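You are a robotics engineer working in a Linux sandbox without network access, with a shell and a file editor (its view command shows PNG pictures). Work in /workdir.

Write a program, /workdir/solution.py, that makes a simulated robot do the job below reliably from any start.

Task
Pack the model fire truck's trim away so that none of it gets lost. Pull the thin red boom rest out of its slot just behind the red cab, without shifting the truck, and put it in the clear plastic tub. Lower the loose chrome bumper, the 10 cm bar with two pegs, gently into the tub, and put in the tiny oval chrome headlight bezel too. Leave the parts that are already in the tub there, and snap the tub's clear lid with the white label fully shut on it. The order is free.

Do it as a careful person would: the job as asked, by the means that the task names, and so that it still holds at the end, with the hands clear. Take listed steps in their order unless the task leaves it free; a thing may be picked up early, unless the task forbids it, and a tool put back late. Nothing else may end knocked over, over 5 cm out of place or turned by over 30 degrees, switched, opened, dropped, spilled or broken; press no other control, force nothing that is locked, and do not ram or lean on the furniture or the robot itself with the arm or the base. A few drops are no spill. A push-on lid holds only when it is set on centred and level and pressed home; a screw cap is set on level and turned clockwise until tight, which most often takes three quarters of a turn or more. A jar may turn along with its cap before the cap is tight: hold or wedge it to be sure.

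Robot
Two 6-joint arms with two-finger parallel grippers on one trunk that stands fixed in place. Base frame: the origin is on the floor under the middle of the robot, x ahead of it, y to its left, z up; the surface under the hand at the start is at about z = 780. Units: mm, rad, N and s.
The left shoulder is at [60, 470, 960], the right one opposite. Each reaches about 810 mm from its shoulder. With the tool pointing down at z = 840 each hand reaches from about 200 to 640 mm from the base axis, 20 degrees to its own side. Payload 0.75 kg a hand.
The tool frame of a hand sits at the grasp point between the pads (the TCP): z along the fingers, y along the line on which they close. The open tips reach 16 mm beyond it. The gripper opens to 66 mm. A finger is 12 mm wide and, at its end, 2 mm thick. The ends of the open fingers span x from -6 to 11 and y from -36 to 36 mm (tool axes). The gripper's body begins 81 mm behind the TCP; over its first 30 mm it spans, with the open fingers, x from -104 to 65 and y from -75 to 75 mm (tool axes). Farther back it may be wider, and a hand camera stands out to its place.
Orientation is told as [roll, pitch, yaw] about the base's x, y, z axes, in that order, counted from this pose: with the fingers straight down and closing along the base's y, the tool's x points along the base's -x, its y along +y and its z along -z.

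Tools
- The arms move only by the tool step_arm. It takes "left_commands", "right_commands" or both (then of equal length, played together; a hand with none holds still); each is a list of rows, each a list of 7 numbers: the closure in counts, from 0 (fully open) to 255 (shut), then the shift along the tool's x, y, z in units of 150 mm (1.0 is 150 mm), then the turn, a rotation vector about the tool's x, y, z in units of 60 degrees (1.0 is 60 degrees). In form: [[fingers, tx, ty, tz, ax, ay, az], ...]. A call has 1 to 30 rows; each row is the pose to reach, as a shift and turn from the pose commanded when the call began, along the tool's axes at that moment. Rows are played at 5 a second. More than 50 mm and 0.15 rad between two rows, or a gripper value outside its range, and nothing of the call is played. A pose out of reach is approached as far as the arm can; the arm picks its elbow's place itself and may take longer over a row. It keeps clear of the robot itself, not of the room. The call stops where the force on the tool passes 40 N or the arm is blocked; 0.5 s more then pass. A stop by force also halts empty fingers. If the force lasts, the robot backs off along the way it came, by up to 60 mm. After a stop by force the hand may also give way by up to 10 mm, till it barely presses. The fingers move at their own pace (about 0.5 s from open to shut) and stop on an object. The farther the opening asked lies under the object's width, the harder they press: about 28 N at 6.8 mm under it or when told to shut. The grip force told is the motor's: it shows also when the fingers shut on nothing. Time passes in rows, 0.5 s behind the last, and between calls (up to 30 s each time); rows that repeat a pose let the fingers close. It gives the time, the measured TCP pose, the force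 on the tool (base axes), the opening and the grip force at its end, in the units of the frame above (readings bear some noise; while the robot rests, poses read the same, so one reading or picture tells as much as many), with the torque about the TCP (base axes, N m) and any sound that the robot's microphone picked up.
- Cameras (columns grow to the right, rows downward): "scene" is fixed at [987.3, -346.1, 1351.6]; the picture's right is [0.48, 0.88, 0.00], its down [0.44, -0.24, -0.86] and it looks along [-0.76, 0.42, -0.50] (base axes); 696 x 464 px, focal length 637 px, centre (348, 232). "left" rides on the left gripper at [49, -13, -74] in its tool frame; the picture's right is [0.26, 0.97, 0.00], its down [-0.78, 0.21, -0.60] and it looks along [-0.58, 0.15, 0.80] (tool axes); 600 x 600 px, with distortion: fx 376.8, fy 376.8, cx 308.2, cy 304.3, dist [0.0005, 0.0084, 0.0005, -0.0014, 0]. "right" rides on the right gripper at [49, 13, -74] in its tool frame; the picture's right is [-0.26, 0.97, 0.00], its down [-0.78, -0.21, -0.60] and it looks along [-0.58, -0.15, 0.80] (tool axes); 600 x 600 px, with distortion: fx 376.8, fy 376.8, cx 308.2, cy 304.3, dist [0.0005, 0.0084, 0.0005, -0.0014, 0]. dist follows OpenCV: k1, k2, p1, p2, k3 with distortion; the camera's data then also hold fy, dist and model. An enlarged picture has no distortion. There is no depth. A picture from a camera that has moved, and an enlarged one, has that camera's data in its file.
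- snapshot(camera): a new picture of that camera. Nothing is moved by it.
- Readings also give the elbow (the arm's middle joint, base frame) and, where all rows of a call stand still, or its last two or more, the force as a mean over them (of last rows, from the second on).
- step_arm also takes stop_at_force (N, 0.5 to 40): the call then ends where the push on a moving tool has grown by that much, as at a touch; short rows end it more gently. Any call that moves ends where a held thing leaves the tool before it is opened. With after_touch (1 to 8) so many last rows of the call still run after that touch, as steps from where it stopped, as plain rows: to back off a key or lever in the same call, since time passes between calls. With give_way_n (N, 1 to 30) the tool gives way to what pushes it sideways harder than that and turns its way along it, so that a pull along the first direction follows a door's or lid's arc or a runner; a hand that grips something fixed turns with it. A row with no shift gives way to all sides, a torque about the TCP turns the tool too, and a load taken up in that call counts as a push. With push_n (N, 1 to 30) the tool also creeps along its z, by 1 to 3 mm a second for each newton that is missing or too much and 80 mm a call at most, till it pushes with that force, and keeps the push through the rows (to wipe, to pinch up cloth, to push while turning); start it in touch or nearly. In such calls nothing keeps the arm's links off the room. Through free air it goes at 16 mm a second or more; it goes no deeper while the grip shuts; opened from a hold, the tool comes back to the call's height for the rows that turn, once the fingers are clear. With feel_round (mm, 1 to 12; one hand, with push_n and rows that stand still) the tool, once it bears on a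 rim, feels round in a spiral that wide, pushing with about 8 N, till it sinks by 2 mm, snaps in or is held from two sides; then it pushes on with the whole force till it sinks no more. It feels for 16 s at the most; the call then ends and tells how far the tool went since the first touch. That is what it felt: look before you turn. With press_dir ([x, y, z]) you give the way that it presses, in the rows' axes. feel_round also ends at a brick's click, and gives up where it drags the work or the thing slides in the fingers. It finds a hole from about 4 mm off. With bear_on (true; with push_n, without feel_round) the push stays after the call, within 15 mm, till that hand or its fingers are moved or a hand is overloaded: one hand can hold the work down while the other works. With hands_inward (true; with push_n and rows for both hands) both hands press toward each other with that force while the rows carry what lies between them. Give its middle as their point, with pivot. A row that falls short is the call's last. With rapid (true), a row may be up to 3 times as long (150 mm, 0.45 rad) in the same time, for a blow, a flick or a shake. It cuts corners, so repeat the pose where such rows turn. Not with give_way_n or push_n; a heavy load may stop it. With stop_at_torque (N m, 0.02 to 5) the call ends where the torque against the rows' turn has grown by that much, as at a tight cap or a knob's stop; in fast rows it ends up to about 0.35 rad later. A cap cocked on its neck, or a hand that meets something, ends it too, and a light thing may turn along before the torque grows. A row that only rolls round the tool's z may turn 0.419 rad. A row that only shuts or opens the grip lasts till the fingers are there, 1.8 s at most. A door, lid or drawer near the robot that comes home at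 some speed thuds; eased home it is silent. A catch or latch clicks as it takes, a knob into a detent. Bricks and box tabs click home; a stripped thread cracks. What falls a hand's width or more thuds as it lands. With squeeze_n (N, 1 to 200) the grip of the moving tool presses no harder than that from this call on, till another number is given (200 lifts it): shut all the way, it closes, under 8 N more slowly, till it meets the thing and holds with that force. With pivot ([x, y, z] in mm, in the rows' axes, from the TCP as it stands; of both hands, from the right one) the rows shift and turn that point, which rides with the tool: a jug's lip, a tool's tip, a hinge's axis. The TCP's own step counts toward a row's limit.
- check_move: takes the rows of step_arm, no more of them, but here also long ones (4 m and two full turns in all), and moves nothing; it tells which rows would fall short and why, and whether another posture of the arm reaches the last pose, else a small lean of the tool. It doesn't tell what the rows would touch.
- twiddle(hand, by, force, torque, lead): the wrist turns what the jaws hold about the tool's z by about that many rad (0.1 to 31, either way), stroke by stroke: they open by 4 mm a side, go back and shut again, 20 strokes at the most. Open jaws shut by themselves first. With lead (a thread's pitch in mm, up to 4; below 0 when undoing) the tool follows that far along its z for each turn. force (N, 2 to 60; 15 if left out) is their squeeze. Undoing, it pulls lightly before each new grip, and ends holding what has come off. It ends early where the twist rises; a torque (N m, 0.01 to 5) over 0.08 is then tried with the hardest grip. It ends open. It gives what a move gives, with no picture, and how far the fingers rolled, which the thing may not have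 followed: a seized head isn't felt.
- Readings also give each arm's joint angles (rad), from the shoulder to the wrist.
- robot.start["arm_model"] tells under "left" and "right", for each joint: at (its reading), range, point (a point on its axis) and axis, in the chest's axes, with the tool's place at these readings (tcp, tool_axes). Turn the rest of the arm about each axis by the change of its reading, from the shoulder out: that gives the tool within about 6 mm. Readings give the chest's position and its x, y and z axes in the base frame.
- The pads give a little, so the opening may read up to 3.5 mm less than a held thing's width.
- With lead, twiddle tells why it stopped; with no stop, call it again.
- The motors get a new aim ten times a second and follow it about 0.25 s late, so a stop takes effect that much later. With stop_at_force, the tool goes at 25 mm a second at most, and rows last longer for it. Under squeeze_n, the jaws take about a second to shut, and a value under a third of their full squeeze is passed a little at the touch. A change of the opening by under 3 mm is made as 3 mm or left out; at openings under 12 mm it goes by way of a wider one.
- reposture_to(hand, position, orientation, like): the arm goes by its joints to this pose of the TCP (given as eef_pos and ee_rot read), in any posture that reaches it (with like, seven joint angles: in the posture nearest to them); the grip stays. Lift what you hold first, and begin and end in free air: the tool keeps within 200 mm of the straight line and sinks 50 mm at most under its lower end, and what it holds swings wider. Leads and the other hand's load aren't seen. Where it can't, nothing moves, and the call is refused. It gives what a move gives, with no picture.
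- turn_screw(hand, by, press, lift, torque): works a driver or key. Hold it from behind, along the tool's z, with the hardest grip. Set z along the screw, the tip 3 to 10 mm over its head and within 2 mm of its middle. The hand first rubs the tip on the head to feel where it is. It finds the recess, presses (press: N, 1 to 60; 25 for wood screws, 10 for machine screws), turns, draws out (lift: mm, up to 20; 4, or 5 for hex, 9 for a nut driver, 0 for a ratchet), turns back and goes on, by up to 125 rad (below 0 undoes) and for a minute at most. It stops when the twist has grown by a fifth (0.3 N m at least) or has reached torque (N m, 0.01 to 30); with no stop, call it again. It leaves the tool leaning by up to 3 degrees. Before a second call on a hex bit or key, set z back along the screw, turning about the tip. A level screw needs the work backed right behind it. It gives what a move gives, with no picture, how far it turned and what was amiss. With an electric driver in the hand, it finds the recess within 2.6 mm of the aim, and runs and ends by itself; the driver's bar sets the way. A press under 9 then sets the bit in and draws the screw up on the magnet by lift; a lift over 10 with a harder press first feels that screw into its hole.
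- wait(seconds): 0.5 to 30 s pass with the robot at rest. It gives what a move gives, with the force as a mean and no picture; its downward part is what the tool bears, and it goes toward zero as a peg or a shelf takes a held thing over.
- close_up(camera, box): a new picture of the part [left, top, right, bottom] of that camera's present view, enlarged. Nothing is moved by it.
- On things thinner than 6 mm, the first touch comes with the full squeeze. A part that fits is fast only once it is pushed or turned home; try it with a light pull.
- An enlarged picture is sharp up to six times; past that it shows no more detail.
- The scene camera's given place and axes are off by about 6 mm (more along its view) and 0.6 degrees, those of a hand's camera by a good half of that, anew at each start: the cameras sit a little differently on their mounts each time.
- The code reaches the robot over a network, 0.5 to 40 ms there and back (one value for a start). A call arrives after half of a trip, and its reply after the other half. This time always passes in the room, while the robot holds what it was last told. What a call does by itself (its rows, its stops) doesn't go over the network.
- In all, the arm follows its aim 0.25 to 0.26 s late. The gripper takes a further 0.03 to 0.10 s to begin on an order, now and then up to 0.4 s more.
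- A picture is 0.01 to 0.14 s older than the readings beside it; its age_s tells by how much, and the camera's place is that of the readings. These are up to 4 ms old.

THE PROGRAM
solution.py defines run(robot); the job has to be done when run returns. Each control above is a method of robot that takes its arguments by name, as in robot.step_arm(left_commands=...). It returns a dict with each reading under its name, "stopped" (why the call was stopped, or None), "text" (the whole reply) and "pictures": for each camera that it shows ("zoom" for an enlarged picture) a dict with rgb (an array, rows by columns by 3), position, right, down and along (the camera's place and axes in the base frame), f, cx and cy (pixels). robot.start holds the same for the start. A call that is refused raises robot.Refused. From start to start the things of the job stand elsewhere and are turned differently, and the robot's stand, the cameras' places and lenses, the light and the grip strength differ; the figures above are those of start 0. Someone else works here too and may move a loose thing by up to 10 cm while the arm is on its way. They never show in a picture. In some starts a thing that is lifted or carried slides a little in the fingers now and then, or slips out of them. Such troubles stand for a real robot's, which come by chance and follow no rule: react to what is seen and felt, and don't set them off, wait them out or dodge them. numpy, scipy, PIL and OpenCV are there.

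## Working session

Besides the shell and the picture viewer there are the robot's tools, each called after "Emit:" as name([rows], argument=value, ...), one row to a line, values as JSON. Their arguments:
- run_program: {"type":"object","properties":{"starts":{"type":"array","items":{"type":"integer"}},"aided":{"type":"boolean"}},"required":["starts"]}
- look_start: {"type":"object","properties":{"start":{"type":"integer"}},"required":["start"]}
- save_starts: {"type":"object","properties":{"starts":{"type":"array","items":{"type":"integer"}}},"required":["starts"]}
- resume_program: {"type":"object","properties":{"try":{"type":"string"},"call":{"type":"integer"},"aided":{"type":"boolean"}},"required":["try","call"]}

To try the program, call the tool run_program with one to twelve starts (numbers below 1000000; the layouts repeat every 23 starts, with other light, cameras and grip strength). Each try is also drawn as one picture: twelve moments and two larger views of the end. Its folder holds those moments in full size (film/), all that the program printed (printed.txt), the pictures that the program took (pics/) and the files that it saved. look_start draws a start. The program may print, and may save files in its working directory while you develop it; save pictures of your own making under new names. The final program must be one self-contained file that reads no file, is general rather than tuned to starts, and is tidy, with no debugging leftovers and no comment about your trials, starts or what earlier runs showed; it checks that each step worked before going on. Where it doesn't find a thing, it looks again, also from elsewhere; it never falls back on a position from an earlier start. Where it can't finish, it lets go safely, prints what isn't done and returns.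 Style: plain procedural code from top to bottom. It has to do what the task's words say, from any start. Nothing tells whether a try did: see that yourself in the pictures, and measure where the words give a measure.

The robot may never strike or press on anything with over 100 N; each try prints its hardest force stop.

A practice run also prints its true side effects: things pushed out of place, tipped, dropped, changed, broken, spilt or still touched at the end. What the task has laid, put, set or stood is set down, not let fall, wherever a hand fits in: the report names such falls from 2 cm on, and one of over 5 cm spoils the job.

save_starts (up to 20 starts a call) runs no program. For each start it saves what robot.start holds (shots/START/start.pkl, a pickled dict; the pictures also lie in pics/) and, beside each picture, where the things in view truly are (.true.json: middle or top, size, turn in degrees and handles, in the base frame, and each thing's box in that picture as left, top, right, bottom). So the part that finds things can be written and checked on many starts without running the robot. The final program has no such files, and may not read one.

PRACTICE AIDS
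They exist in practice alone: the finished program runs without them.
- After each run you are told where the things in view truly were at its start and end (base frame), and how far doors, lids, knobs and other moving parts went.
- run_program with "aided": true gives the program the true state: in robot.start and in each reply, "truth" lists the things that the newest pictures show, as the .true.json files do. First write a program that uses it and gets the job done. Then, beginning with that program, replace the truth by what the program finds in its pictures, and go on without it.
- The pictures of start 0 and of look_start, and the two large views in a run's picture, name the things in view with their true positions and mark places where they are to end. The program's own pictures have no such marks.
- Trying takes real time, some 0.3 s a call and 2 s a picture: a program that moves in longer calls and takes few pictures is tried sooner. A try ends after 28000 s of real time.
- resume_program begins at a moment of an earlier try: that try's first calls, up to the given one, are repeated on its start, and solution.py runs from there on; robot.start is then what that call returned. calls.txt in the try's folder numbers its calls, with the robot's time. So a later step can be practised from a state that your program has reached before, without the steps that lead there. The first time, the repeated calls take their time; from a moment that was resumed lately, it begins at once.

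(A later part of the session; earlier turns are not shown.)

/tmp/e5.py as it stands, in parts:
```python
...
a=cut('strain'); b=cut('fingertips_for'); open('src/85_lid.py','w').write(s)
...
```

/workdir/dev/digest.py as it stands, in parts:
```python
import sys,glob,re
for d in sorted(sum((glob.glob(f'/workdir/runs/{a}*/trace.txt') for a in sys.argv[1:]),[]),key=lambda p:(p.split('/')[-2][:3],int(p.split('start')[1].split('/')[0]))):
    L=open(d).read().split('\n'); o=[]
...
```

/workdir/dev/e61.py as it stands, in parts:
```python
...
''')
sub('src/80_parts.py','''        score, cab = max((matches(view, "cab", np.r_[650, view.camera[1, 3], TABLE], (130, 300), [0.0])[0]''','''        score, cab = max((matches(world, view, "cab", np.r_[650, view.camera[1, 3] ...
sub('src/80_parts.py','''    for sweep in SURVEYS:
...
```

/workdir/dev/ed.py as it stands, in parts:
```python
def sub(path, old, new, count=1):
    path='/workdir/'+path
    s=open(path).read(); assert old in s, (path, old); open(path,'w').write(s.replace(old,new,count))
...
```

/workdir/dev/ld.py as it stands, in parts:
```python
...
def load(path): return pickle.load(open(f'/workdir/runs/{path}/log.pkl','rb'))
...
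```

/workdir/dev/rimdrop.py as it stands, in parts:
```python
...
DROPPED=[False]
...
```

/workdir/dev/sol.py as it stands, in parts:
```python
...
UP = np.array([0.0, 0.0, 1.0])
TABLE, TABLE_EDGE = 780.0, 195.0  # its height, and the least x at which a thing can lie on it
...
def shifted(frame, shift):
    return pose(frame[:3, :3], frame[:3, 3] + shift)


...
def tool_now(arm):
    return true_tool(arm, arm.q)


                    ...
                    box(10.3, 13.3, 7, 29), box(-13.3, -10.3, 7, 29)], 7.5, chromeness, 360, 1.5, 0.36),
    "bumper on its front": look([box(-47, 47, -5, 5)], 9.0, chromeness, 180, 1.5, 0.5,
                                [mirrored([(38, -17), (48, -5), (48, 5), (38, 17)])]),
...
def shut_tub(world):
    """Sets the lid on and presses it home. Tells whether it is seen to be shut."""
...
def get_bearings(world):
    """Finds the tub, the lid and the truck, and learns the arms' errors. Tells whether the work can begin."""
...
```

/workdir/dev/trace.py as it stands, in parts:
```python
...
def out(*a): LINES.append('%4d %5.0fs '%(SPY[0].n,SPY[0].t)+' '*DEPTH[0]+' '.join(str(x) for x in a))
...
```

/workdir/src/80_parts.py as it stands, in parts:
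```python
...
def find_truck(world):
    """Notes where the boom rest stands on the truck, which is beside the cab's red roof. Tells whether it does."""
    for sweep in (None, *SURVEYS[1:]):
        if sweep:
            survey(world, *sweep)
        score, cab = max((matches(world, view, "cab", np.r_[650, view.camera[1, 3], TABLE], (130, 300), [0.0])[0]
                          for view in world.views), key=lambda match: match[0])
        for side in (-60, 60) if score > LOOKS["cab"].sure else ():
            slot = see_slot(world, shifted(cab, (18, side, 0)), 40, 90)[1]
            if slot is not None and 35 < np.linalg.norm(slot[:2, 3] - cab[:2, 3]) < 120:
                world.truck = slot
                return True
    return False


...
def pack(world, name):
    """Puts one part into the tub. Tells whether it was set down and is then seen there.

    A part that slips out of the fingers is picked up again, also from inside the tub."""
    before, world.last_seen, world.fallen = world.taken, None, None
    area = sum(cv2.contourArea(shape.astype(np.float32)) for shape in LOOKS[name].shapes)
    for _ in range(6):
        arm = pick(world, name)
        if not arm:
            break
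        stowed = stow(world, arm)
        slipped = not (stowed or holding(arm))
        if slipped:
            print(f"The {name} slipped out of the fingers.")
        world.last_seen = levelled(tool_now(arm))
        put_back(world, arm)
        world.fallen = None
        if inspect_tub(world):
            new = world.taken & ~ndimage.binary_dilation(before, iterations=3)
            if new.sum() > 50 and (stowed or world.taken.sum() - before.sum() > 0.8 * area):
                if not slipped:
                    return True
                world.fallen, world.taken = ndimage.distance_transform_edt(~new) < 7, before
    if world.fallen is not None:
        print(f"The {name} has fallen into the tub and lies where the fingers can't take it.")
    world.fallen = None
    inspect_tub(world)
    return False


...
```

Emit:
run_program(starts=[0,2,3,4,5,6], aided=true)

```text
start 0: the program ran to its end; ended at 355 s after 190 calls; force stops 0; side effects: headlight bezel was let fall 4 cm into its place; picture: runs/062_start0/film.png
truly, at the start (base frame, mm): boom rest middle [638.0, 53.0, 854.0], turned -89.0 degrees; parts tub middle [414.0, 41.0, 805.0], turned -124.0 degrees; chrome bumper middle [376.0, 179.0, 792.0], turned -89.0 degrees; headlight bezel middle [433.0, 264.0, 782.0], turned -26.0 degrees; roof beacon middle [419.0, 23.0, 786.0], turned -128.0 degrees; tub lid middle [380.0, -150.0, 783.0], turned -90.0 degrees; model extinguisher middle [376.0, 61.0, 785.0], turned -118.0 degrees; roof beacon middle [439.0, 48.0, 786.0], turned -128.0 degrees; model extinguisher middle [389.0, 78.0, 785.0], turned -128.0 degrees; model fire truck middle [640.0, -49.0, 824.0], turned -89.0 degrees; rear left wheel middle [608.0,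 -175.0, 804.0], turned to -0.0 degrees (shut 0.0, open 360.0); front left wheel middle [595.0, 104.0, 804.0], turned to -0.0 degrees (shut 0.0, open 360.0); truck cab middle [637.0, 128.0, 841.0], turned -89.0 degrees; front right wheel middle [679.0, 106.0, 804.0], turned to -0.0 degrees (shut 0.0, open 360.0)
truly, at the end (base frame, mm): boom rest middle [638.0, 53.0, 854.0], turned -89.0 degrees; parts tub middle [418.0, 58.0, 805.0], turned -132.0 degrees; chrome bumper middle [438.0, 40.0, 800.0], turned 110.0 degrees; headlight bezel middle [415.0, 99.0, 783.0], turned -107.0 degrees; wax tin middle [555.0, -480.0, 787.0], turned -90.0 degrees; cement brush middle [545.0, -661.0, 783.0], turned -92.0 degrees; dusting brush middle [507.0, -684.0, 785.0], turned -89.0 degrees; wide paint brush middle [580.0, -662.0, 784.0], turned -86.0 degrees; tub lid middle [380.0, -150.0, 783.0], turned -90.0 degrees; fine paint brush middle [612.0, -661.0, 783.0], turned -89.0 degrees; mixing cup middle [670.0, -570.0, 801.0], turned -90.0 degrees
truly, parts that move: rear left wheel turns from 0 (shut) to 360 (open) degrees: -0 at the start, -0 to -0 on the way, -0 at the end; front left wheel turns from 0 (shut) to 360 (open) degrees: -0 at the start, -0 to -0 on the way, -0 at the end; front right wheel turns from 0 (shut) to 360 (open) degrees: -0 at the start, -0 to -0 on the way, -0 at the end; clothes peg leg turns from 0 (shut) to 14 (open) degrees: -0 at the start, -0 to -0 on the way, -0 at the end; clothes peg leg turns from 0 (shut) to 14 (open) degrees: -0 at the start, -0 to -0 on the way, -0 at the end; clothes peg leg turns from 0 (shut) to 14 (open) degrees: -0 at the start, -0 to -0 on the way, -0 at the end
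The bumper slipped out of the fingers.
The bezel slipped out of the fingers.
The bezel has fallen into the tub and lies where the fingers can't take it.
Not done: boom rest, bezel, lid
  84   176s      !! DROPPED at -40
 156   299s      !! DROPPED at -41

start 2: the program ran to its end; ended at 361 s after 189 calls; force stops 0; side effects: bumper was dropped, not set down; chrome bumper was let fall 6 cm into its place; picture: runs/062_start2/film.png
truly, at the start (base frame, mm): boom rest middle [638.0, 54.0, 854.0], turned -89.0 degrees; parts tub middle [405.0, 39.0, 805.0], turned -171.0 degrees; chrome bumper middle [348.0, 219.0, 792.0], turned 177.0 degrees; headlight bezel middle [295.0, 220.0, 782.0], turned 55.0 degrees; dusting brush middle [507.0, -684.0, 785.0], turned -89.0 degrees; cement brush middle [545.0, -661.0, 783.0], turned -92.0 degrees; model extinguisher middle [393.0, 80.0, 785.0], turned -165.0 degrees; model extinguisher middle [416.0, 83.0, 785.0], turned -175.0 degrees; wide paint brush middle [580.0, -662.0, 784.0], turned -86.0 degrees; roof beacon middle [395.0, 23.0, 786.0], turned -175.0 degrees; roof beacon middle [427.0, 25.0, 786.0], turned -175.0 degrees; fine paint brush middle [612.0, -661.0, 783.0], turned -89.0 degrees; magnifier head middle [651.0, 268.0, 1254.0], turned to -0.0 degrees (shut -15.0, open 60.0); wax tin middle [555.0, -480.0, 787.0], turned -90.0 degrees; sanding block middle [600.0, -850.0, 791.0], turned -20.0 degrees; truck cab middle [637.0, 128.0, 841.0], turned -89.0 degrees
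truly, at the end (base frame, mm): boom rest middle [638.0, 54.0, 854.0], turned -89.0 degrees; parts tub middle [402.0, 43.0, 805.0], turned -171.0 degrees; chrome bumper middle [404.0, 70.0, 795.0], turned -47.0 degrees; headlight bezel middle [407.0, -9.0, 783.0], turned 114.0 degrees; wax tin middle [555.0, -480.0, 787.0], turned -90.0 degrees; cement brush middle [545.0, -661.0, 783.0], turned -92.0 degrees; dusting brush middle [507.0, -684.0, 785.0], turned -89.0 degrees; wide paint brush middle [580.0, -662.0, 784.0], turned -86.0 degrees; tub lid middle [380.0, -150.0, 783.0], turned -90.0 degrees; fine paint brush middle [612.0, -661.0, 783.0], turned -89.0 degrees; mixing cup middle [670.0, -570.0, 801.0], turned -90.0 degrees; magnifier head middle [651.0, 268.0, 1254.0], turned to -0.0 degrees (shut -15.0, open 60.0)
truly, parts that move: magnifier head turns from -15 (shut) to 60 (open) degrees: -0 at the start, -0 to -0 on the way, -0 at the end; front left wheel turns from 0 (shut) to 360 (open) degrees: -0 at the start, -0 to -0 on the way, -0 at the end; clothes peg leg turns from 0 (shut) to 14 (open) degrees: -0 at the start, -0 to -0 on the way, -0 at the end; clothes peg leg turns from 0 (shut) to 14 (open) degrees: -0 at the start, -0 to -0 on the way, -0 at the end; rear left wheel turns from 0 (shut) to 360 (open) degrees: -0 at the start, -0 to -0 on the way, -0 at the end; clothes peg leg turns from 0 (shut) to 14 (open) degrees: -0 at the start, -0 to -0 on the way, -0 at the end
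The bumper slipped out of the fingers.
The bumper has fallen into the tub and lies where the fingers can't take it.
The bezel slipped out of the fingers.
Not done: bumper, boom rest, lid
  69   140s      !! DROPPED at -35
 132   267s      !! DROPPED at -30

start 3: the program ran to its end; ended at 363 s after 204 calls; force stops 0; side effects: none; picture: runs/062_start3/film.png
truly, at the start (base frame, mm): boom rest middle [638.0, 53.0, 854.0], turned -89.0 degrees; parts tub middle [368.0, 36.0, 805.0], turned -80.0 degrees; chrome bumper middle [335.0, 272.0, 792.0], turned -18.0 degrees; headlight bezel middle [449.0, 150.0, 782.0], turned -24.0 degrees; model extinguisher middle [327.0, 23.0, 785.0], turned -74.0 degrees; model extinguisher middle [324.0, 45.0, 785.0], turned -84.0 degrees; roof beacon middle [385.0, 27.0, 786.0], turned -84.0 degrees; tub lid middle [380.0, -150.0, 783.0], turned -90.0 degrees; roof beacon middle [381.0, 59.0, 786.0], turned -84.0 degrees; magnifier head middle [652.0, 268.0, 1254.0], turned to -0.0 degrees (shut -15.0, open 60.0); model fire truck middle [640.0, -49.0, 824.0], turned -89.0 degrees; rear left wheel middle [608.0, -175.0, 804.0], turned to -0.0 degrees (shut 0.0, open 360.0); front left wheel middle [595.0, 104.0, 804.0], turned to -0.0 degrees (shut 0.0, open 360.0); truck cab middle [637.0, 128.0, 841.0], turned -89.0 degrees
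truly, at the end (base frame, mm): boom rest middle [638.0, 53.0, 854.0], turned -89.0 degrees; parts tub middle [369.0, 37.0, 805.0], turned -79.0 degrees; chrome bumper middle [422.0, 24.0, 796.0], turned -37.0 degrees; headlight bezel middle [351.0, 2.0, 783.0], turned 100.0 degrees; wax tin middle [555.0, -480.0, 787.0], turned -90.0 degrees; clothes peg leg middle [521.0, 590.0, 790.0], turned to -0.0 degrees (shut 0.0, open 14.0); clothes peg middle [520.0, 585.0, 784.0], turned -95.0 degrees; clothes peg leg middle [550.0, 590.0, 790.0], turned to -0.0 degrees (shut 0.0, open 14.0); clothes peg leg middle [579.0, 590.0, 790.0], turned to -0.0 degrees (shut 0.0, open 14.0); clothes peg middle [580.0, 585.0, 784.0], turned -79.0 degrees; cement brush middle [545.0, -661.0, 783.0], turned -92.0 degrees; dusting brush middle [507.0, -684.0, 785.0], turned -89.0 degrees; wide paint brush middle [580.0, -662.0, 784.0], turned -86.0 degrees; tub lid middle [380.0, -150.0, 783.0], turned -90.0 degrees; fine paint brush middle [612.0, -661.0, 783.0], turned -89.0 degrees; mixing cup middle [670.0, -570.0, 801.0], turned -90.0 degrees
truly, parts that move: magnifier head turns from -15 (shut) to 60 (open) degrees: -0 at the start, -0 to -0 on the way, -0 at the end; rear left wheel turns from 0 (shut) to 360 (open) degrees: -0 at the start, -0 to -0 on the way, -0 at the end; front left wheel turns from 0 (shut) to 360 (open) degrees: -0 at the start, -0 to -0 on the way, -0 at the end; clothes peg leg turns from 0 (shut) to 14 (open) degrees: -0 at the start, -0 to -0 on the way, -0 at the end; clothes peg leg turns from 0 (shut) to 14 (open) degrees: -0 at the start, -0 to -0 on the way, -0 at the end; clothes peg leg turns from 0 (shut) to 14 (open) degrees: -0 at the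 start, -0 to -0 on the way, -0 at the end; front right wheel turns from 0 (shut) to 360 (open) degrees: -0 at the start, -0 to -0 on the way, -0 at the end
The bumper slipped out of the fingers.
The bezel slipped out of the fingers.
Not done: boom rest, lid
  69   142s      !! DROPPED at -46
 139   254s      !! DROPPED at -36

start 4: the program ran to its end; ended at 453 s after 261 calls; force stops 0; side effects: bumper was dropped, not set down; bezel was dropped, not set down; chrome bumper was let fall 6 cm into its place; headlight bezel was let fall 6 cm into its place; picture: runs/062_start4/film.png
truly, at the start (base frame, mm): boom rest middle [638.0, 103.0, 854.0], turned -89.0 degrees; parts tub middle [380.0, 80.0, 805.0], turned -90.0 degrees; chrome bumper middle [388.0, 217.0, 792.0], turned 62.0 degrees; headlight bezel middle [264.0, 225.0, 782.0], turned -83.0 degrees; model extinguisher middle [339.0, 97.0, 785.0], turned -94.0 degrees; roof beacon middle [397.0, 100.0, 786.0], turned -94.0 degrees; model extinguisher middle [337.0, 75.0, 785.0], turned -84.0 degrees; roof beacon middle [395.0, 68.0, 786.0], turned -94.0 degrees; tub lid middle [380.0, -100.0, 783.0], turned -90.0 degrees; front left wheel middle [595.0, 154.0, 804.0], turned to -0.0 degrees (shut 0.0, open 360.0); truck cab middle [637.0, 178.0, 841.0], turned -89.0 degrees; model fire truck middle [640.0, 1.0, 824.0], turned -89.0 degrees; rear left wheel middle [608.0, -125.0, 804.0], turned to -0.0 degrees (shut 0.0, open 360.0)
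truly, at the end (base frame, mm): boom rest middle [638.0, 103.0, 854.0], turned -89.0 degrees; parts tub middle [389.0, 81.0, 805.0], turned -90.0 degrees; chrome bumper middle [424.0, 87.0, 800.0], turned 113.0 degrees; headlight bezel middle [360.0, 107.0, 785.0], turned 19.0 degrees; wax tin middle [555.0, -430.0, 787.0], turned -90.0 degrees; dusting brush middle [507.0, -634.0, 785.0], turned -89.0 degrees; cement brush middle [545.0, -611.0, 783.0], turned -92.0 degrees; wide paint brush middle [580.0, -612.0, 784.0], turned -86.0 degrees; clothes peg leg middle [579.0, 640.0, 790.0], turned to -0.0 degrees (shut 0.0, open 14.0); clothes peg middle [580.0, 635.0, 784.0], turned -79.0 degrees; fine paint brush middle [612.0, -611.0, 783.0], turned -89.0 degrees; mixing cup middle [670.0, -520.0, 801.0], turned -90.0 degrees; tub lid middle [380.0, -100.0, 783.0], turned -90.0 degrees; mixing cup middle [695.0, -590.0, 801.0], turned -90.0 degrees; roof beacon middle [404.0, 101.0, 786.0], turned -96.0 degrees
truly, parts that move: front left wheel turns from 0 (shut) to 360 (open) degrees: -0 at the start, -0 to -0 on the way, -0 at the end; rear left wheel turns from 0 (shut) to 360 (open) degrees: -0 at the start, -0 to -0 on the way, -0 at the end; clothes peg leg turns from 0 (shut) to 14 (open) degrees: -0 at the start, -0 to -0 on the way, -0 at the end; clothes peg leg turns from 0 (shut) to 14 (open) degrees: -0 at the start, -0 to -0 on the way, -0 at the end; clothes peg leg turns from 0 (shut) to 14 (open) degrees: -0 at the start, -0 to -0 on the way, -0 at the end; front right wheel turns from 0 (shut) to 360 (open) degrees: -0 at the start, -0 to -0 on the way, -0 at the end; clothes peg leg turns from 0 (shut) to 14 (open) degrees: -0 at the start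, -0 to -0 on the way, -0 at the end
The bumper slipped out of the fingers.
The bumper has fallen into the tub and lies where the fingers can't take it.
The bezel slipped out of the fingers.
Not done: bumper, boom rest, bezel, lid
  67   129s      !! DROPPED at -45
 128   237s      !! DROPPED at -30

start 5: the program ran to its end; ended at 343 s after 190 calls; force stops 0; side effects: chrome bumper was let fall 5 cm into its place; headlight bezel was let fall 5 cm into its place; picture: runs/062_start5/film.png
truly, at the start (base frame, mm): boom rest middle [638.0, 54.0, 854.0], turned -89.0 degrees; parts tub middle [380.0, 30.0, 805.0], turned -90.0 degrees; chrome bumper middle [372.0, 248.0, 792.0], turned 58.0 degrees; headlight bezel middle [345.0, 115.0, 782.0], turned 84.0 degrees; roof beacon middle [397.0, 50.0, 786.0], turned -94.0 degrees; model extinguisher middle [339.0, 47.0, 785.0], turned -94.0 degrees; model extinguisher middle [337.0, 25.0, 785.0], turned -84.0 degrees; roof beacon middle [395.0, 18.0, 786.0], turned -94.0 degrees; tub lid middle [380.0, -150.0, 783.0], turned -90.0 degrees; truck cab middle [637.0, 128.0, 841.0], turned -89.0 degrees; front left wheel middle [595.0, 104.0, 804.0], turned to -0.0 degrees (shut 0.0, open 360.0); model fire truck middle [640.0, -49.0, 824.0], turned -89.0 degrees; rear left wheel middle [608.0, -175.0, 804.0], turned to -0.0 degrees (shut 0.0, open 360.0); mirror head middle [752.0, 130.0, 785.0], turned -90.0 degrees
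truly, at the end (base frame, mm): boom rest middle [638.0, 54.0, 854.0], turned -89.0 degrees; parts tub middle [374.0, 48.0, 805.0], turned -95.0 degrees; chrome bumper middle [429.0, 44.0, 794.0], turned -6.0 degrees; headlight bezel middle [334.0, 84.0, 783.0], turned 6.0 degrees; clothes peg leg middle [520.0, 590.0, 790.0], turned to -0.0 degrees (shut 0.0, open 14.0); clothes peg middle [520.0, 585.0, 784.0], turned -95.0 degrees; wax tin middle [555.0, -480.0, 787.0], turned -90.0 degrees; clothes peg leg middle [550.0, 590.0, 790.0], turned to -0.0 degrees (shut 0.0, open 14.0); clothes peg middle [550.0, 585.0, 784.0], turned -87.0 degrees; clothes peg leg middle [579.0, 590.0, 790.0], turned to -0.0 degrees (shut 0.0, open 14.0); clothes peg middle [580.0, 585.0, 784.0], turned -79.0 degrees; cement brush middle [545.0, -661.0, 783.0], turned -92.0 degrees; dusting brush middle [507.0, -684.0, 785.0], turned -89.0 degrees; wide paint brush middle [580.0, -662.0, 784.0], turned -86.0 degrees; tub lid middle [380.0, -150.0, 783.0], turned -90.0 degrees; fine paint brush middle [612.0, -661.0, 783.0], turned -89.0 degrees
truly, parts that move: front left wheel turns from 0 (shut) to 360 (open) degrees: -0 at the start, -0 to -0 on the way, -0 at the end; rear left wheel turns from 0 (shut) to 360 (open) degrees: -0 at the start, -0 to -0 on the way, -0 at the end; clothes peg leg turns from 0 (shut) to 14 (open) degrees: -0 at the start, -0 to -0 on the way, -0 at the end; clothes peg leg turns from 0 (shut) to 14 (open) degrees: -0 at the start, -0 to -0 on the way, -0 at the end; clothes peg leg turns from 0 (shut) to 14 (open) degrees: -0 at the start, -0 to -0 on the way, -0 at the end
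The bumper slipped out of the fingers.
The bezel slipped out of the fingers.
The bezel has fallen into the tub and lies where the fingers can't take it.
Not done: boom rest, bezel, lid
  68   141s      !! DROPPED at -54
 133   242s      !! DROPPED at -35

start 6: the program ran to its end; ended at 352 s after 192 calls; force stops 0; side effects: bumper was dropped, not set down; chrome bumper was let fall 6 cm into its place; picture: runs/062_start6/film.png
truly, at the start (base frame, mm): boom rest middle [638.0, 53.0, 854.0], turned -89.0 degrees; parts tub middle [398.0, 48.0, 805.0], turned -42.0 degrees; chrome bumper middle [387.0, 283.0, 792.0], turned -16.0 degrees; headlight bezel middle [256.0, 284.0, 782.0], turned -63.0 degrees; roof beacon middle [395.0, 74.0, 786.0], turned -46.0 degrees; model extinguisher middle [373.0, 13.0, 785.0], turned -36.0 degrees; model extinguisher middle [358.0, 29.0, 785.0], turned -46.0 degrees; tub lid middle [380.0, -150.0, 783.0], turned -90.0 degrees; roof beacon middle [417.0, 51.0, 786.0], turned -46.0 degrees; magnifier head middle [652.0, 268.0, 1254.0], turned to -0.0 degrees (shut -15.0, open 60.0); truck cab middle [637.0, 128.0, 841.0], turned -89.0 degrees; front left wheel middle [595.0, 104.0, 804.0], turned to -0.0 degrees (shut 0.0, open 360.0); model fire truck middle [640.0, -49.0, 824.0], turned -89.0 degrees; rear left wheel middle [608.0, -175.0, 804.0], turned to -0.0 degrees (shut 0.0, open 360.0)
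truly, at the end (base frame, mm): boom rest middle [638.0, 53.0, 854.0], turned -89.0 degrees; parts tub middle [398.0, 48.0, 805.0], turned -42.0 degrees; chrome bumper middle [439.0, 79.0, 794.0], turned 18.0 degrees; headlight bezel middle [413.0, 18.0, 783.0], turned -13.0 degrees; wax tin middle [555.0, -480.0, 787.0], turned -90.0 degrees; cement brush middle [545.0, -661.0, 783.0], turned -92.0 degrees; dusting brush middle [507.0, -684.0, 785.0], turned -89.0 degrees; wide paint brush middle [580.0, -662.0, 784.0], turned -86.0 degrees; tub lid middle [380.0, -150.0, 783.0], turned -90.0 degrees; fine paint brush middle [612.0, -661.0, 783.0], turned -89.0 degrees; mixing cup middle [670.0, -570.0, 801.0], turned -90.0 degrees; magnifier head middle [652.0, 268.0, 1254.0], turned to -0.0 degrees (shut -15.0, open 60.0)
truly, parts that move: magnifier head turns from -15 (shut) to 60 (open) degrees: -0 at the start, -0 to -0 on the way, -0 at the end; front left wheel turns from 0 (shut) to 360 (open) degrees: -0 at the start, -0 to -0 on the way, -0 at the end; rear left wheel turns from 0 (shut) to 360 (open) degrees: -0 at the start, -0 to -0 on the way, -0 at the end; clothes peg leg turns from 0 (shut) to 14 (open) degrees: -0 at the start, -0 to -0 on the way, -0 at the end; clothes peg leg turns from 0 (shut) to 14 (open) degrees: -0 at the start, -0 to -0 on the way, -0 at the end; clothes peg leg turns from 0 (shut) to 14 (open) degrees: -0 at the start, -0 to -0 on the way, -0 at the end; clothes peg leg turns from 0 (shut) to 14 (open) degrees: -0 at the start, -0 to -0 on the way, -0 at the end
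The bumper slipped out of the fingers.
The bezel slipped out of the fingers.
Not done: boom rest, lid
  71   150s      !! DROPPED at -44
 137   258s      !! DROPPED at -40
```

```bash
cd /workdir; sed -n 60,72p runs/059_start4017/calls.txt | cut -c1-200; echo; ls runs/*/trace.txt | wc -l; grep -l "slipped" runs/0[3-5]*/printed.txt | while read f; do echo $f $(grep -h slipped $f | awk '{print $2}' | tr '\n' ' '); done | grep -v -e "^runs/06" | awk '{printf "%s; ", $0}' | sed 's#runs/##g; s#/printed.txt##g'; echo; echo; grep -H -B3 "left the tool" runs/0[3-5]*/trace.txt | grep "left the tool" | cut -d: -f1,2 | cut -c1-60 | sed 's#runs/##; s#/trace.txt##' | awk '{printf "%s@%s ", $1,$2}'
```

```text
60 125.0 s step_arm
61 126.3 s step_arm
62 127.6 s step_arm
63 129.0 s step_arm
64 130.9 s step_arm
65 133.1 s step_arm
66 133.1 s close_up
67 138.4 s step_arm
68 140.8 s step_arm
69 143.3 s step_arm
70 145.0 s step_arm
71 145.1 s snapshot
72 148.2 s step_arm

110
059_start4012 lid; 059_start4017 bumper; 059_start4018 lid lid; 059_start4022 lid; 

030_start16:@360 030_start16:@385 031_start16:@410 031_start16:@441 031_start19:@403 033_start61:@179 034_start52:@175 034_start58:@172 036_start1003:@178 037_start1014:@179 037_start1014:@194 039_start3000:@219 039_start3001:@184 039_start3004:@174 043_start1003:@116 043_start3001:@159 043_start3004:@87 045_start3005:@107 046_start3015:@186 046_start3015:@200 
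```

```bash
cd /workdir; python3 - <<'EOF'
import glob,re
for f in sorted(glob.glob('runs/0[3-5]*/trace.txt')):
    L=open(f).read().split('\n'); name=None
    for i,l in enumerate(L):
        m=re.search(r' take \w+ ([a-z ]+?) <.*-> True',l)
        if m: name=m.group(1); t0=l.split()[1]; n0=l.split()[0]
        if 'left the tool' in l:
            nxt=[re.sub(r'\s+',' ',x)[:70] for x in L[i+1:i+3]]
            print(f[5:-10],name,'take@',n0,t0,'slip@',*l.split()[:2],re.search(r'row \d+',l).group(0),'|',nxt[0][8:50])
EOF
ls -d runs/0[3-5]*/ | sed 's#runs/##; s#_.*##' | uniq -c | awk '{printf "%s:%s ", $2,$1}'
```

```text
030_start16 lid take@ 355 701s slip@ 360 710s row 6 | s TRUTH boom rest [445.0, -13.0, 783.0] 13
030_start16 lid take@ 379 741s slip@ 385 752s row 9 | s set_lid_on left -> False 
031_start16 lid take@ 408 735s slip@ 410 739s row 7 | s carry_lid right -> False 
031_start16 lid take@ 439 789s slip@ 441 792s row 3 | s carry_lid right -> False 
031_start19 lid take@ 401 752s slip@ 403 756s row 6 | s carry_lid right -> False 
033_start61 lid take@ 173 323s slip@ 179 336s row 4 | s arrive right <377.9 16.8 849.1 y-179.8 t
034_start52 lid take@ 173 324s slip@ 175 327s row 6 | s carry_lid right -> False 
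034_start58 lid take@ 170 325s slip@ 172 329s row 5 | s carry_lid right -> False 
036_start1003 lid take@ 175 319s slip@ 178 326s row 12 | s carry_lid right -> False 
037_start1014 lid take@ 177 308s slip@ 179 312s row 7 | s carry_lid right -> False 
037_start1014 lid take@ 191 331s slip@ 194 340s row 21 | s carry_lid right -> False 
039_start3000 lid take@ 217 409s slip@ 219 412s row 5 | s carry_lid right -> False 
039_start3001 lid take@ 181 338s slip@ 184 346s row 17 | s carry_lid right -> False 
039_start3004 lid take@ 171 320s slip@ 174 328s row 17 | s carry_lid right -> False 
043_start1003 bumper take@ 82 155s slip@ 116 198s row 12 | s stow left -> False 
043_start3001 boom rest take@ 128 214s slip@ 159 251s row 5 | s stow left -> False 
043_start3004 bumper take@ 67 135s slip@ 87 156s row 5 |  TRUTH chrome bumper [395.0, 389.0, 792.0]
045_start3005 None take@ 114 195s slip@ 107 193s row 4 | s let_go left 27.00 -> None tip [417.3 256
046_start3015 lid take@ 184 347s slip@ 186 351s row 7 | s carry_lid right -> False 
046_start3015 lid take@ 198 370s slip@ 200 374s row 6 | s carry_lid right -> False 
030:4 031:4 032:6 033:7 034:10 035:12 036:2 037:6 038:8 039:12 040:1 041:1 042:1 043:5 044:1 045:3 046:11 047:12 048:1 049:1 050:1 051:1 052:1 053:1 054:1 055:1 056:1 057:1 058:2 059:12 
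```

```bash
cd /workdir; f() { awk -v k=$2 '/DROPPED/{n++} n==k' runs/062_start$1/trace.txt | grep -v -e survey -e tub_off -e refit -e find_ring -e "-> ()" -e "grip_lying" -e tub_in_place -e lift_clear | sed -E 's/ +/ /g; s/ 780.0//g; s/ t0.0//g; s/bumper on its front/BF/g' | cut -c1-130 | awk '{print} /pack/{exit}' | head -$3; }; echo == 2; f 2 1 16; echo == 4; f 4 1 16; echo == 4b; f 4 2 26; echo == 5b; f 5 2 10
```

```text
== 2
 69 140s !! DROPPED at -35
 70 143s stow left -> False 
 73 149s TRUTH chrome bumper [408.0, 66.0, 795.0] -48.0 148
 78 157s inspect_tub -> True ('[-6.5 4.5 0. ]', 2876, None)
 81 164s likely_places (view) BF -> (<405.0 83.0 y36.4>) 
 81 164s best_grasp BF <405.0 83.0 y36.4> -> left c22.1 w10 <400.8 79.9 798.1 y36.4 t8.0> [ 0.5 -0.4 -0.8] 
 86 178s match_closely view BF <397.0 75.0 y36.4> -> (0.42 <395.6 73.9 y40.0>) 
 86 178s confirm view BF [405. 83. 780.] (110 110) -> <395.6 73.9 y40.0> 
 86 178s best_grasp BF <395.6 73.9 y40.0> -> left c20.0 w10 <397.9 75.8 798.0 y-140.0> [ 0.5 -0.4 -0.8] 
 90 188s match_closely view BF <401.1 80.9 y36.4> -> (0.43 <400.4 80.3 y37.6>) 
 90 188s confirm view BF [395.6 73.9 780. ] (110 110) -> <400.4 80.3 y37.6> 
 90 188s best_grasp BF <400.4 80.3 y37.6> -> left c22.9 w10 <396.3 77.1 798.1 y37.6 t8.0> [ 0.5 -0.4 -0.8] 
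 94 199s match_closely view BF <396.9 73.8 y36.4> -> (0.43 <395.5 73.5 y41.2>) 
 94 199s confirm view BF [400.4 80.3 780. ] (110 110) -> <395.5 73.5 y41.2> 
 94 199s best_grasp BF <395.5 73.5 y41.2> -> left c20.1 w10 <397.8 75.5 798.0 y-138.8> [ 0.5 -0.4 -0.8] 
 98 209s match_closely view BF <399.5 79.0 y36.4> -> (0.42 <400.8 80.4 y37.6>) 
== 4
 67 129s !! DROPPED at -45
 68 130s stow left -> False 
 71 134s TRUTH chrome bumper [409.0, 83.0, 800.0] 111.0 90
 77 143s inspect_tub -> True ('[-6.3 10.1 0.2]', 2649, None)
 79 147s likely_places (view) BF -> (<417.0 81.5 y109.1>) 
 79 147s best_grasp BF <417.0 81.5 y109.1> -> left c17.0 w10 <417.0 86.4 798.0 y-70.6 t8.0> [ 0.5 -0.3 -0.8] 
 83 159s match_closely view BF <416.5 82.5 y109.1> -> (0.69 <416.6 81.1 y109.1>) 
 83 159s confirm view BF [417. 81.5 780. ] (110 110) -> <416.6 81.1 y109.1> 
 89 168s arrive left <416.6 85.9 799.5 y-70.6 t8.0> [ 0.5 -0.3 -0.8] -> True off [-0.5 0.5 -0.5] F [-14. 12. 2.]
 91 171s take left BF <416.6 81.1 y109.1> 10.00 -> False tip [417.8 80.3 783.4] open 2.2 F [-10. 8. 5.]
 94 176s let_go left 36.00 -> None tip [416.4 79.4 852.6] open 36.1 F [ 0. -0. -9.]
 94 176s best_grasp BF <416.6 81.1 y109.1> -> left c18.3 w10 <416.1 82.6 799.6 y109.1 t16.0> [ 0.5 -0.3 -0.8] 
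 98 186s TRUTH parts tub [389.0, 81.0, 805.0] -90.0 0
 98 186s TRUTH chrome bumper [424.0, 87.0, 800.0] 113.0 90
 98 186s confirm view BF [416.6 81.1 780. ] (110 110) -> None 
 104 200s pick bumper -> None 
== 4b
 128 237s !! DROPPED at -30
 129 239s stow left -> False 
 132 243s TRUTH headlight bezel [360.0, 107.0, 785.0] 19.0 70
 138 251s inspect_tub -> True ('[-6.4 10.7 0.5]', 2707, None)
 141 257s likely_places (view) bezel -> (<227.0 20.8 y90.0> <229.0 44.8 y90.0> <229.0 70.8 y90.0>) 
 141 257s best_grasp bezel <227.0 20.8 y90.0> -> left c0.9 w8 <227.0 17.8 796.0 y90.0> [ 0.4 -0.5 -0.8] 
 143 260s confirm view bezel [227. 20.8 780. ] (110 110) -> None 
 143 260s best_grasp bezel <229.0 44.8 y90.0> -> left c0.9 w8 <229.0 41.8 796.0 y90.0> [ 0.4 -0.5 -0.8] 
 145 263s confirm view bezel [229. 44.8 780. ] (110 110) -> None 
 145 263s best_grasp bezel <229.0 70.8 y90.0> -> left c0.9 w8 <229.0 67.8 796.0 y90.0> [ 0.4 -0.5 -0.8] 
 148 265s match_closely view bezel <227.0 33.8 y90.0> -> (0.42 <227.2 36.8 y90.0>) 
 148 265s confirm view bezel [229. 70.8 780. ] (110 110) -> None 
 151 272s likely_places (view) bezel -> (<327.0 27.6 y150.0>) 
 151 272s best_grasp bezel <327.0 27.6 y150.0> -> None 
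 153 277s likely_places (view) bezel -> (<229.0 25.5 y90.0> <230.0 53.5 y90.0> <210.0 11.5 y0.0>) 
 153 277s best_grasp bezel <229.0 25.5 y90.0> -> left c0.9 w8 <229.0 22.5 796.0 y90.0> [ 0.4 -0.5 -0.8] 
 155 280s confirm view bezel [229. 25.5 780. ] (110 110) -> None 
 155 280s best_grasp bezel <230.0 53.5 y90.0> -> left c0.9 w8 <230.0 50.5 796.0 y90.0> [ 0.4 -0.5 -0.8] 
 157 283s confirm view bezel [230. 53.5 780. ] (110 110) -> None 
 157 283s best_grasp bezel <210.0 11.5 y0.0> -> left c1.2 w8 <213.0 11.5 796.0 y180.0> [ 0.3 -0.5 -0.8] 
 159 288s confirm view bezel [210. 11.5 780. ] (110 110) -> None 
 161 291s likely_places (view) bezel -> (<229.0 66.5 y90.0> <227.0 17.5 y90.0> <229.0 38.5 y90.0>) 
 161 291s best_grasp bezel <229.0 66.5 y90.0> -> left c0.9 w8 <229.0 63.5 796.0 y90.0> [ 0.4 -0.5 -0.8] 
 163 295s confirm view bezel [229. 66.5 780. ] (110 110) -> None 
 163 295s best_grasp bezel <227.0 17.5 y90.0> -> left c0.9 w8 <227.0 14.5 796.0 y90.0> [ 0.4 -0.5 -0.8] 
 165 297s confirm view bezel [227. 17.5 780. ] (110 110) -> None 
== 5b
 133 242s !! DROPPED at -35
 134 244s stow left -> False 
 137 249s TRUTH headlight bezel [338.0, 63.0, 783.0] 14.0 180
 143 258s inspect_tub -> True ('[-0.4 -4.2 -0.1]', 3657, None)
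 146 266s likely_places (view) bezel -> (<338.0 62.8 y30.0>) 
 146 266s best_grasp bezel <338.0 62.8 y30.0> -> left c24.4 w15 <339.5 60.2 796.0 y120.0> [ 0.5 -0.4 -0.8] 
 150 274s match_closely view bezel <338.0 64.8 y0.0> -> (0.78 <338.2 64.5 y15.0>) 
 150 274s confirm view bezel [338. 62.8 780. ] (110 110) -> <338.2 64.5 y15.0> 
 150 274s best_grasp bezel <338.2 64.5 y15.0> -> left c19.6 w8 <342.3 67.2 796.4 y-165.3 t8.0> [ 0.5 -0.4 -0.8] 
 154 282s match_closely view bezel <338.2 64.5 y0.0> -> (0.78 <338.5 64.3 y15.0>) 
```

```bash
cd /workdir/dev; cat > e62.py <<'EOF'
from ed import sub, replace_def
sub('src/80_parts.py','''                    return True
                world.fallen, world.taken''','''                    return True
                print(f"The {name} fell into the tub.")
                world.fallen, world.taken''')
sub('src/80_parts.py','''    if world.fallen is not None:
        print(f"The {name} has fallen into the tub and lies where the fingers can't take it.")
''','')
EOF
python3 e62.py; cat > liddrop.py <<'EOF'


# ---- the harness lets go of the lid near or over the tub (development only)
PENDING=[2]; RNG=[None]; AT=[None]; BAND=(15,135)
_play=play
def play(arm,aims,**k):
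    if RNG[0] is None: RNG[0]=np.random.default_rng(int(abs(arm.robot.start['left_eef_pos'][0]*10+arm.robot.start['left_wrist_force'][0]*1e3)))
    if arm.load and arm.load.name=='lid' and PENDING[0]:
        if AT[0] is None: AT[0]=RNG[0].uniform(*BAND)
        off=tool_now(arm)[:3,3]-arm.aim[:3,3]
        P=np.array([(a@arm.load.held)[:3,3]+off for a in aims]); d=np.linalg.norm(P[:,:2]-WORLD[0].places['tub'][:2,3],axis=1)
        hit=(d<AT[0])&(P[:,2]>TABLE+60)
        if hit.any():
            PENDING[0]-=1; n=int(np.argmax(hit))+1; aims=list(aims[:n])
            _play(arm,aims+aims[-1:],**k); arm.grip=255*(1-(arm.load.width+22)/66); _play(arm,[arm.aim]*4)
            _play(arm,[shifted(arm.aim,z*UP) for z in (10,25,40,40)]); arm.grip=255.0; _play(arm,[arm.aim]*4)
            out('   !! DROPPED at %.0f'%d[n-1]); AT[0]=None; return 'dropped'
    return _play(arm,aims,**k)
def do_job(world,undone):
    if get_bearings(world) and shut_tub(world): undone.remove('lid')
EOF
cd ..; dev/build.sh trace.py liddrop.py
```

```text
1962 solution.py
```

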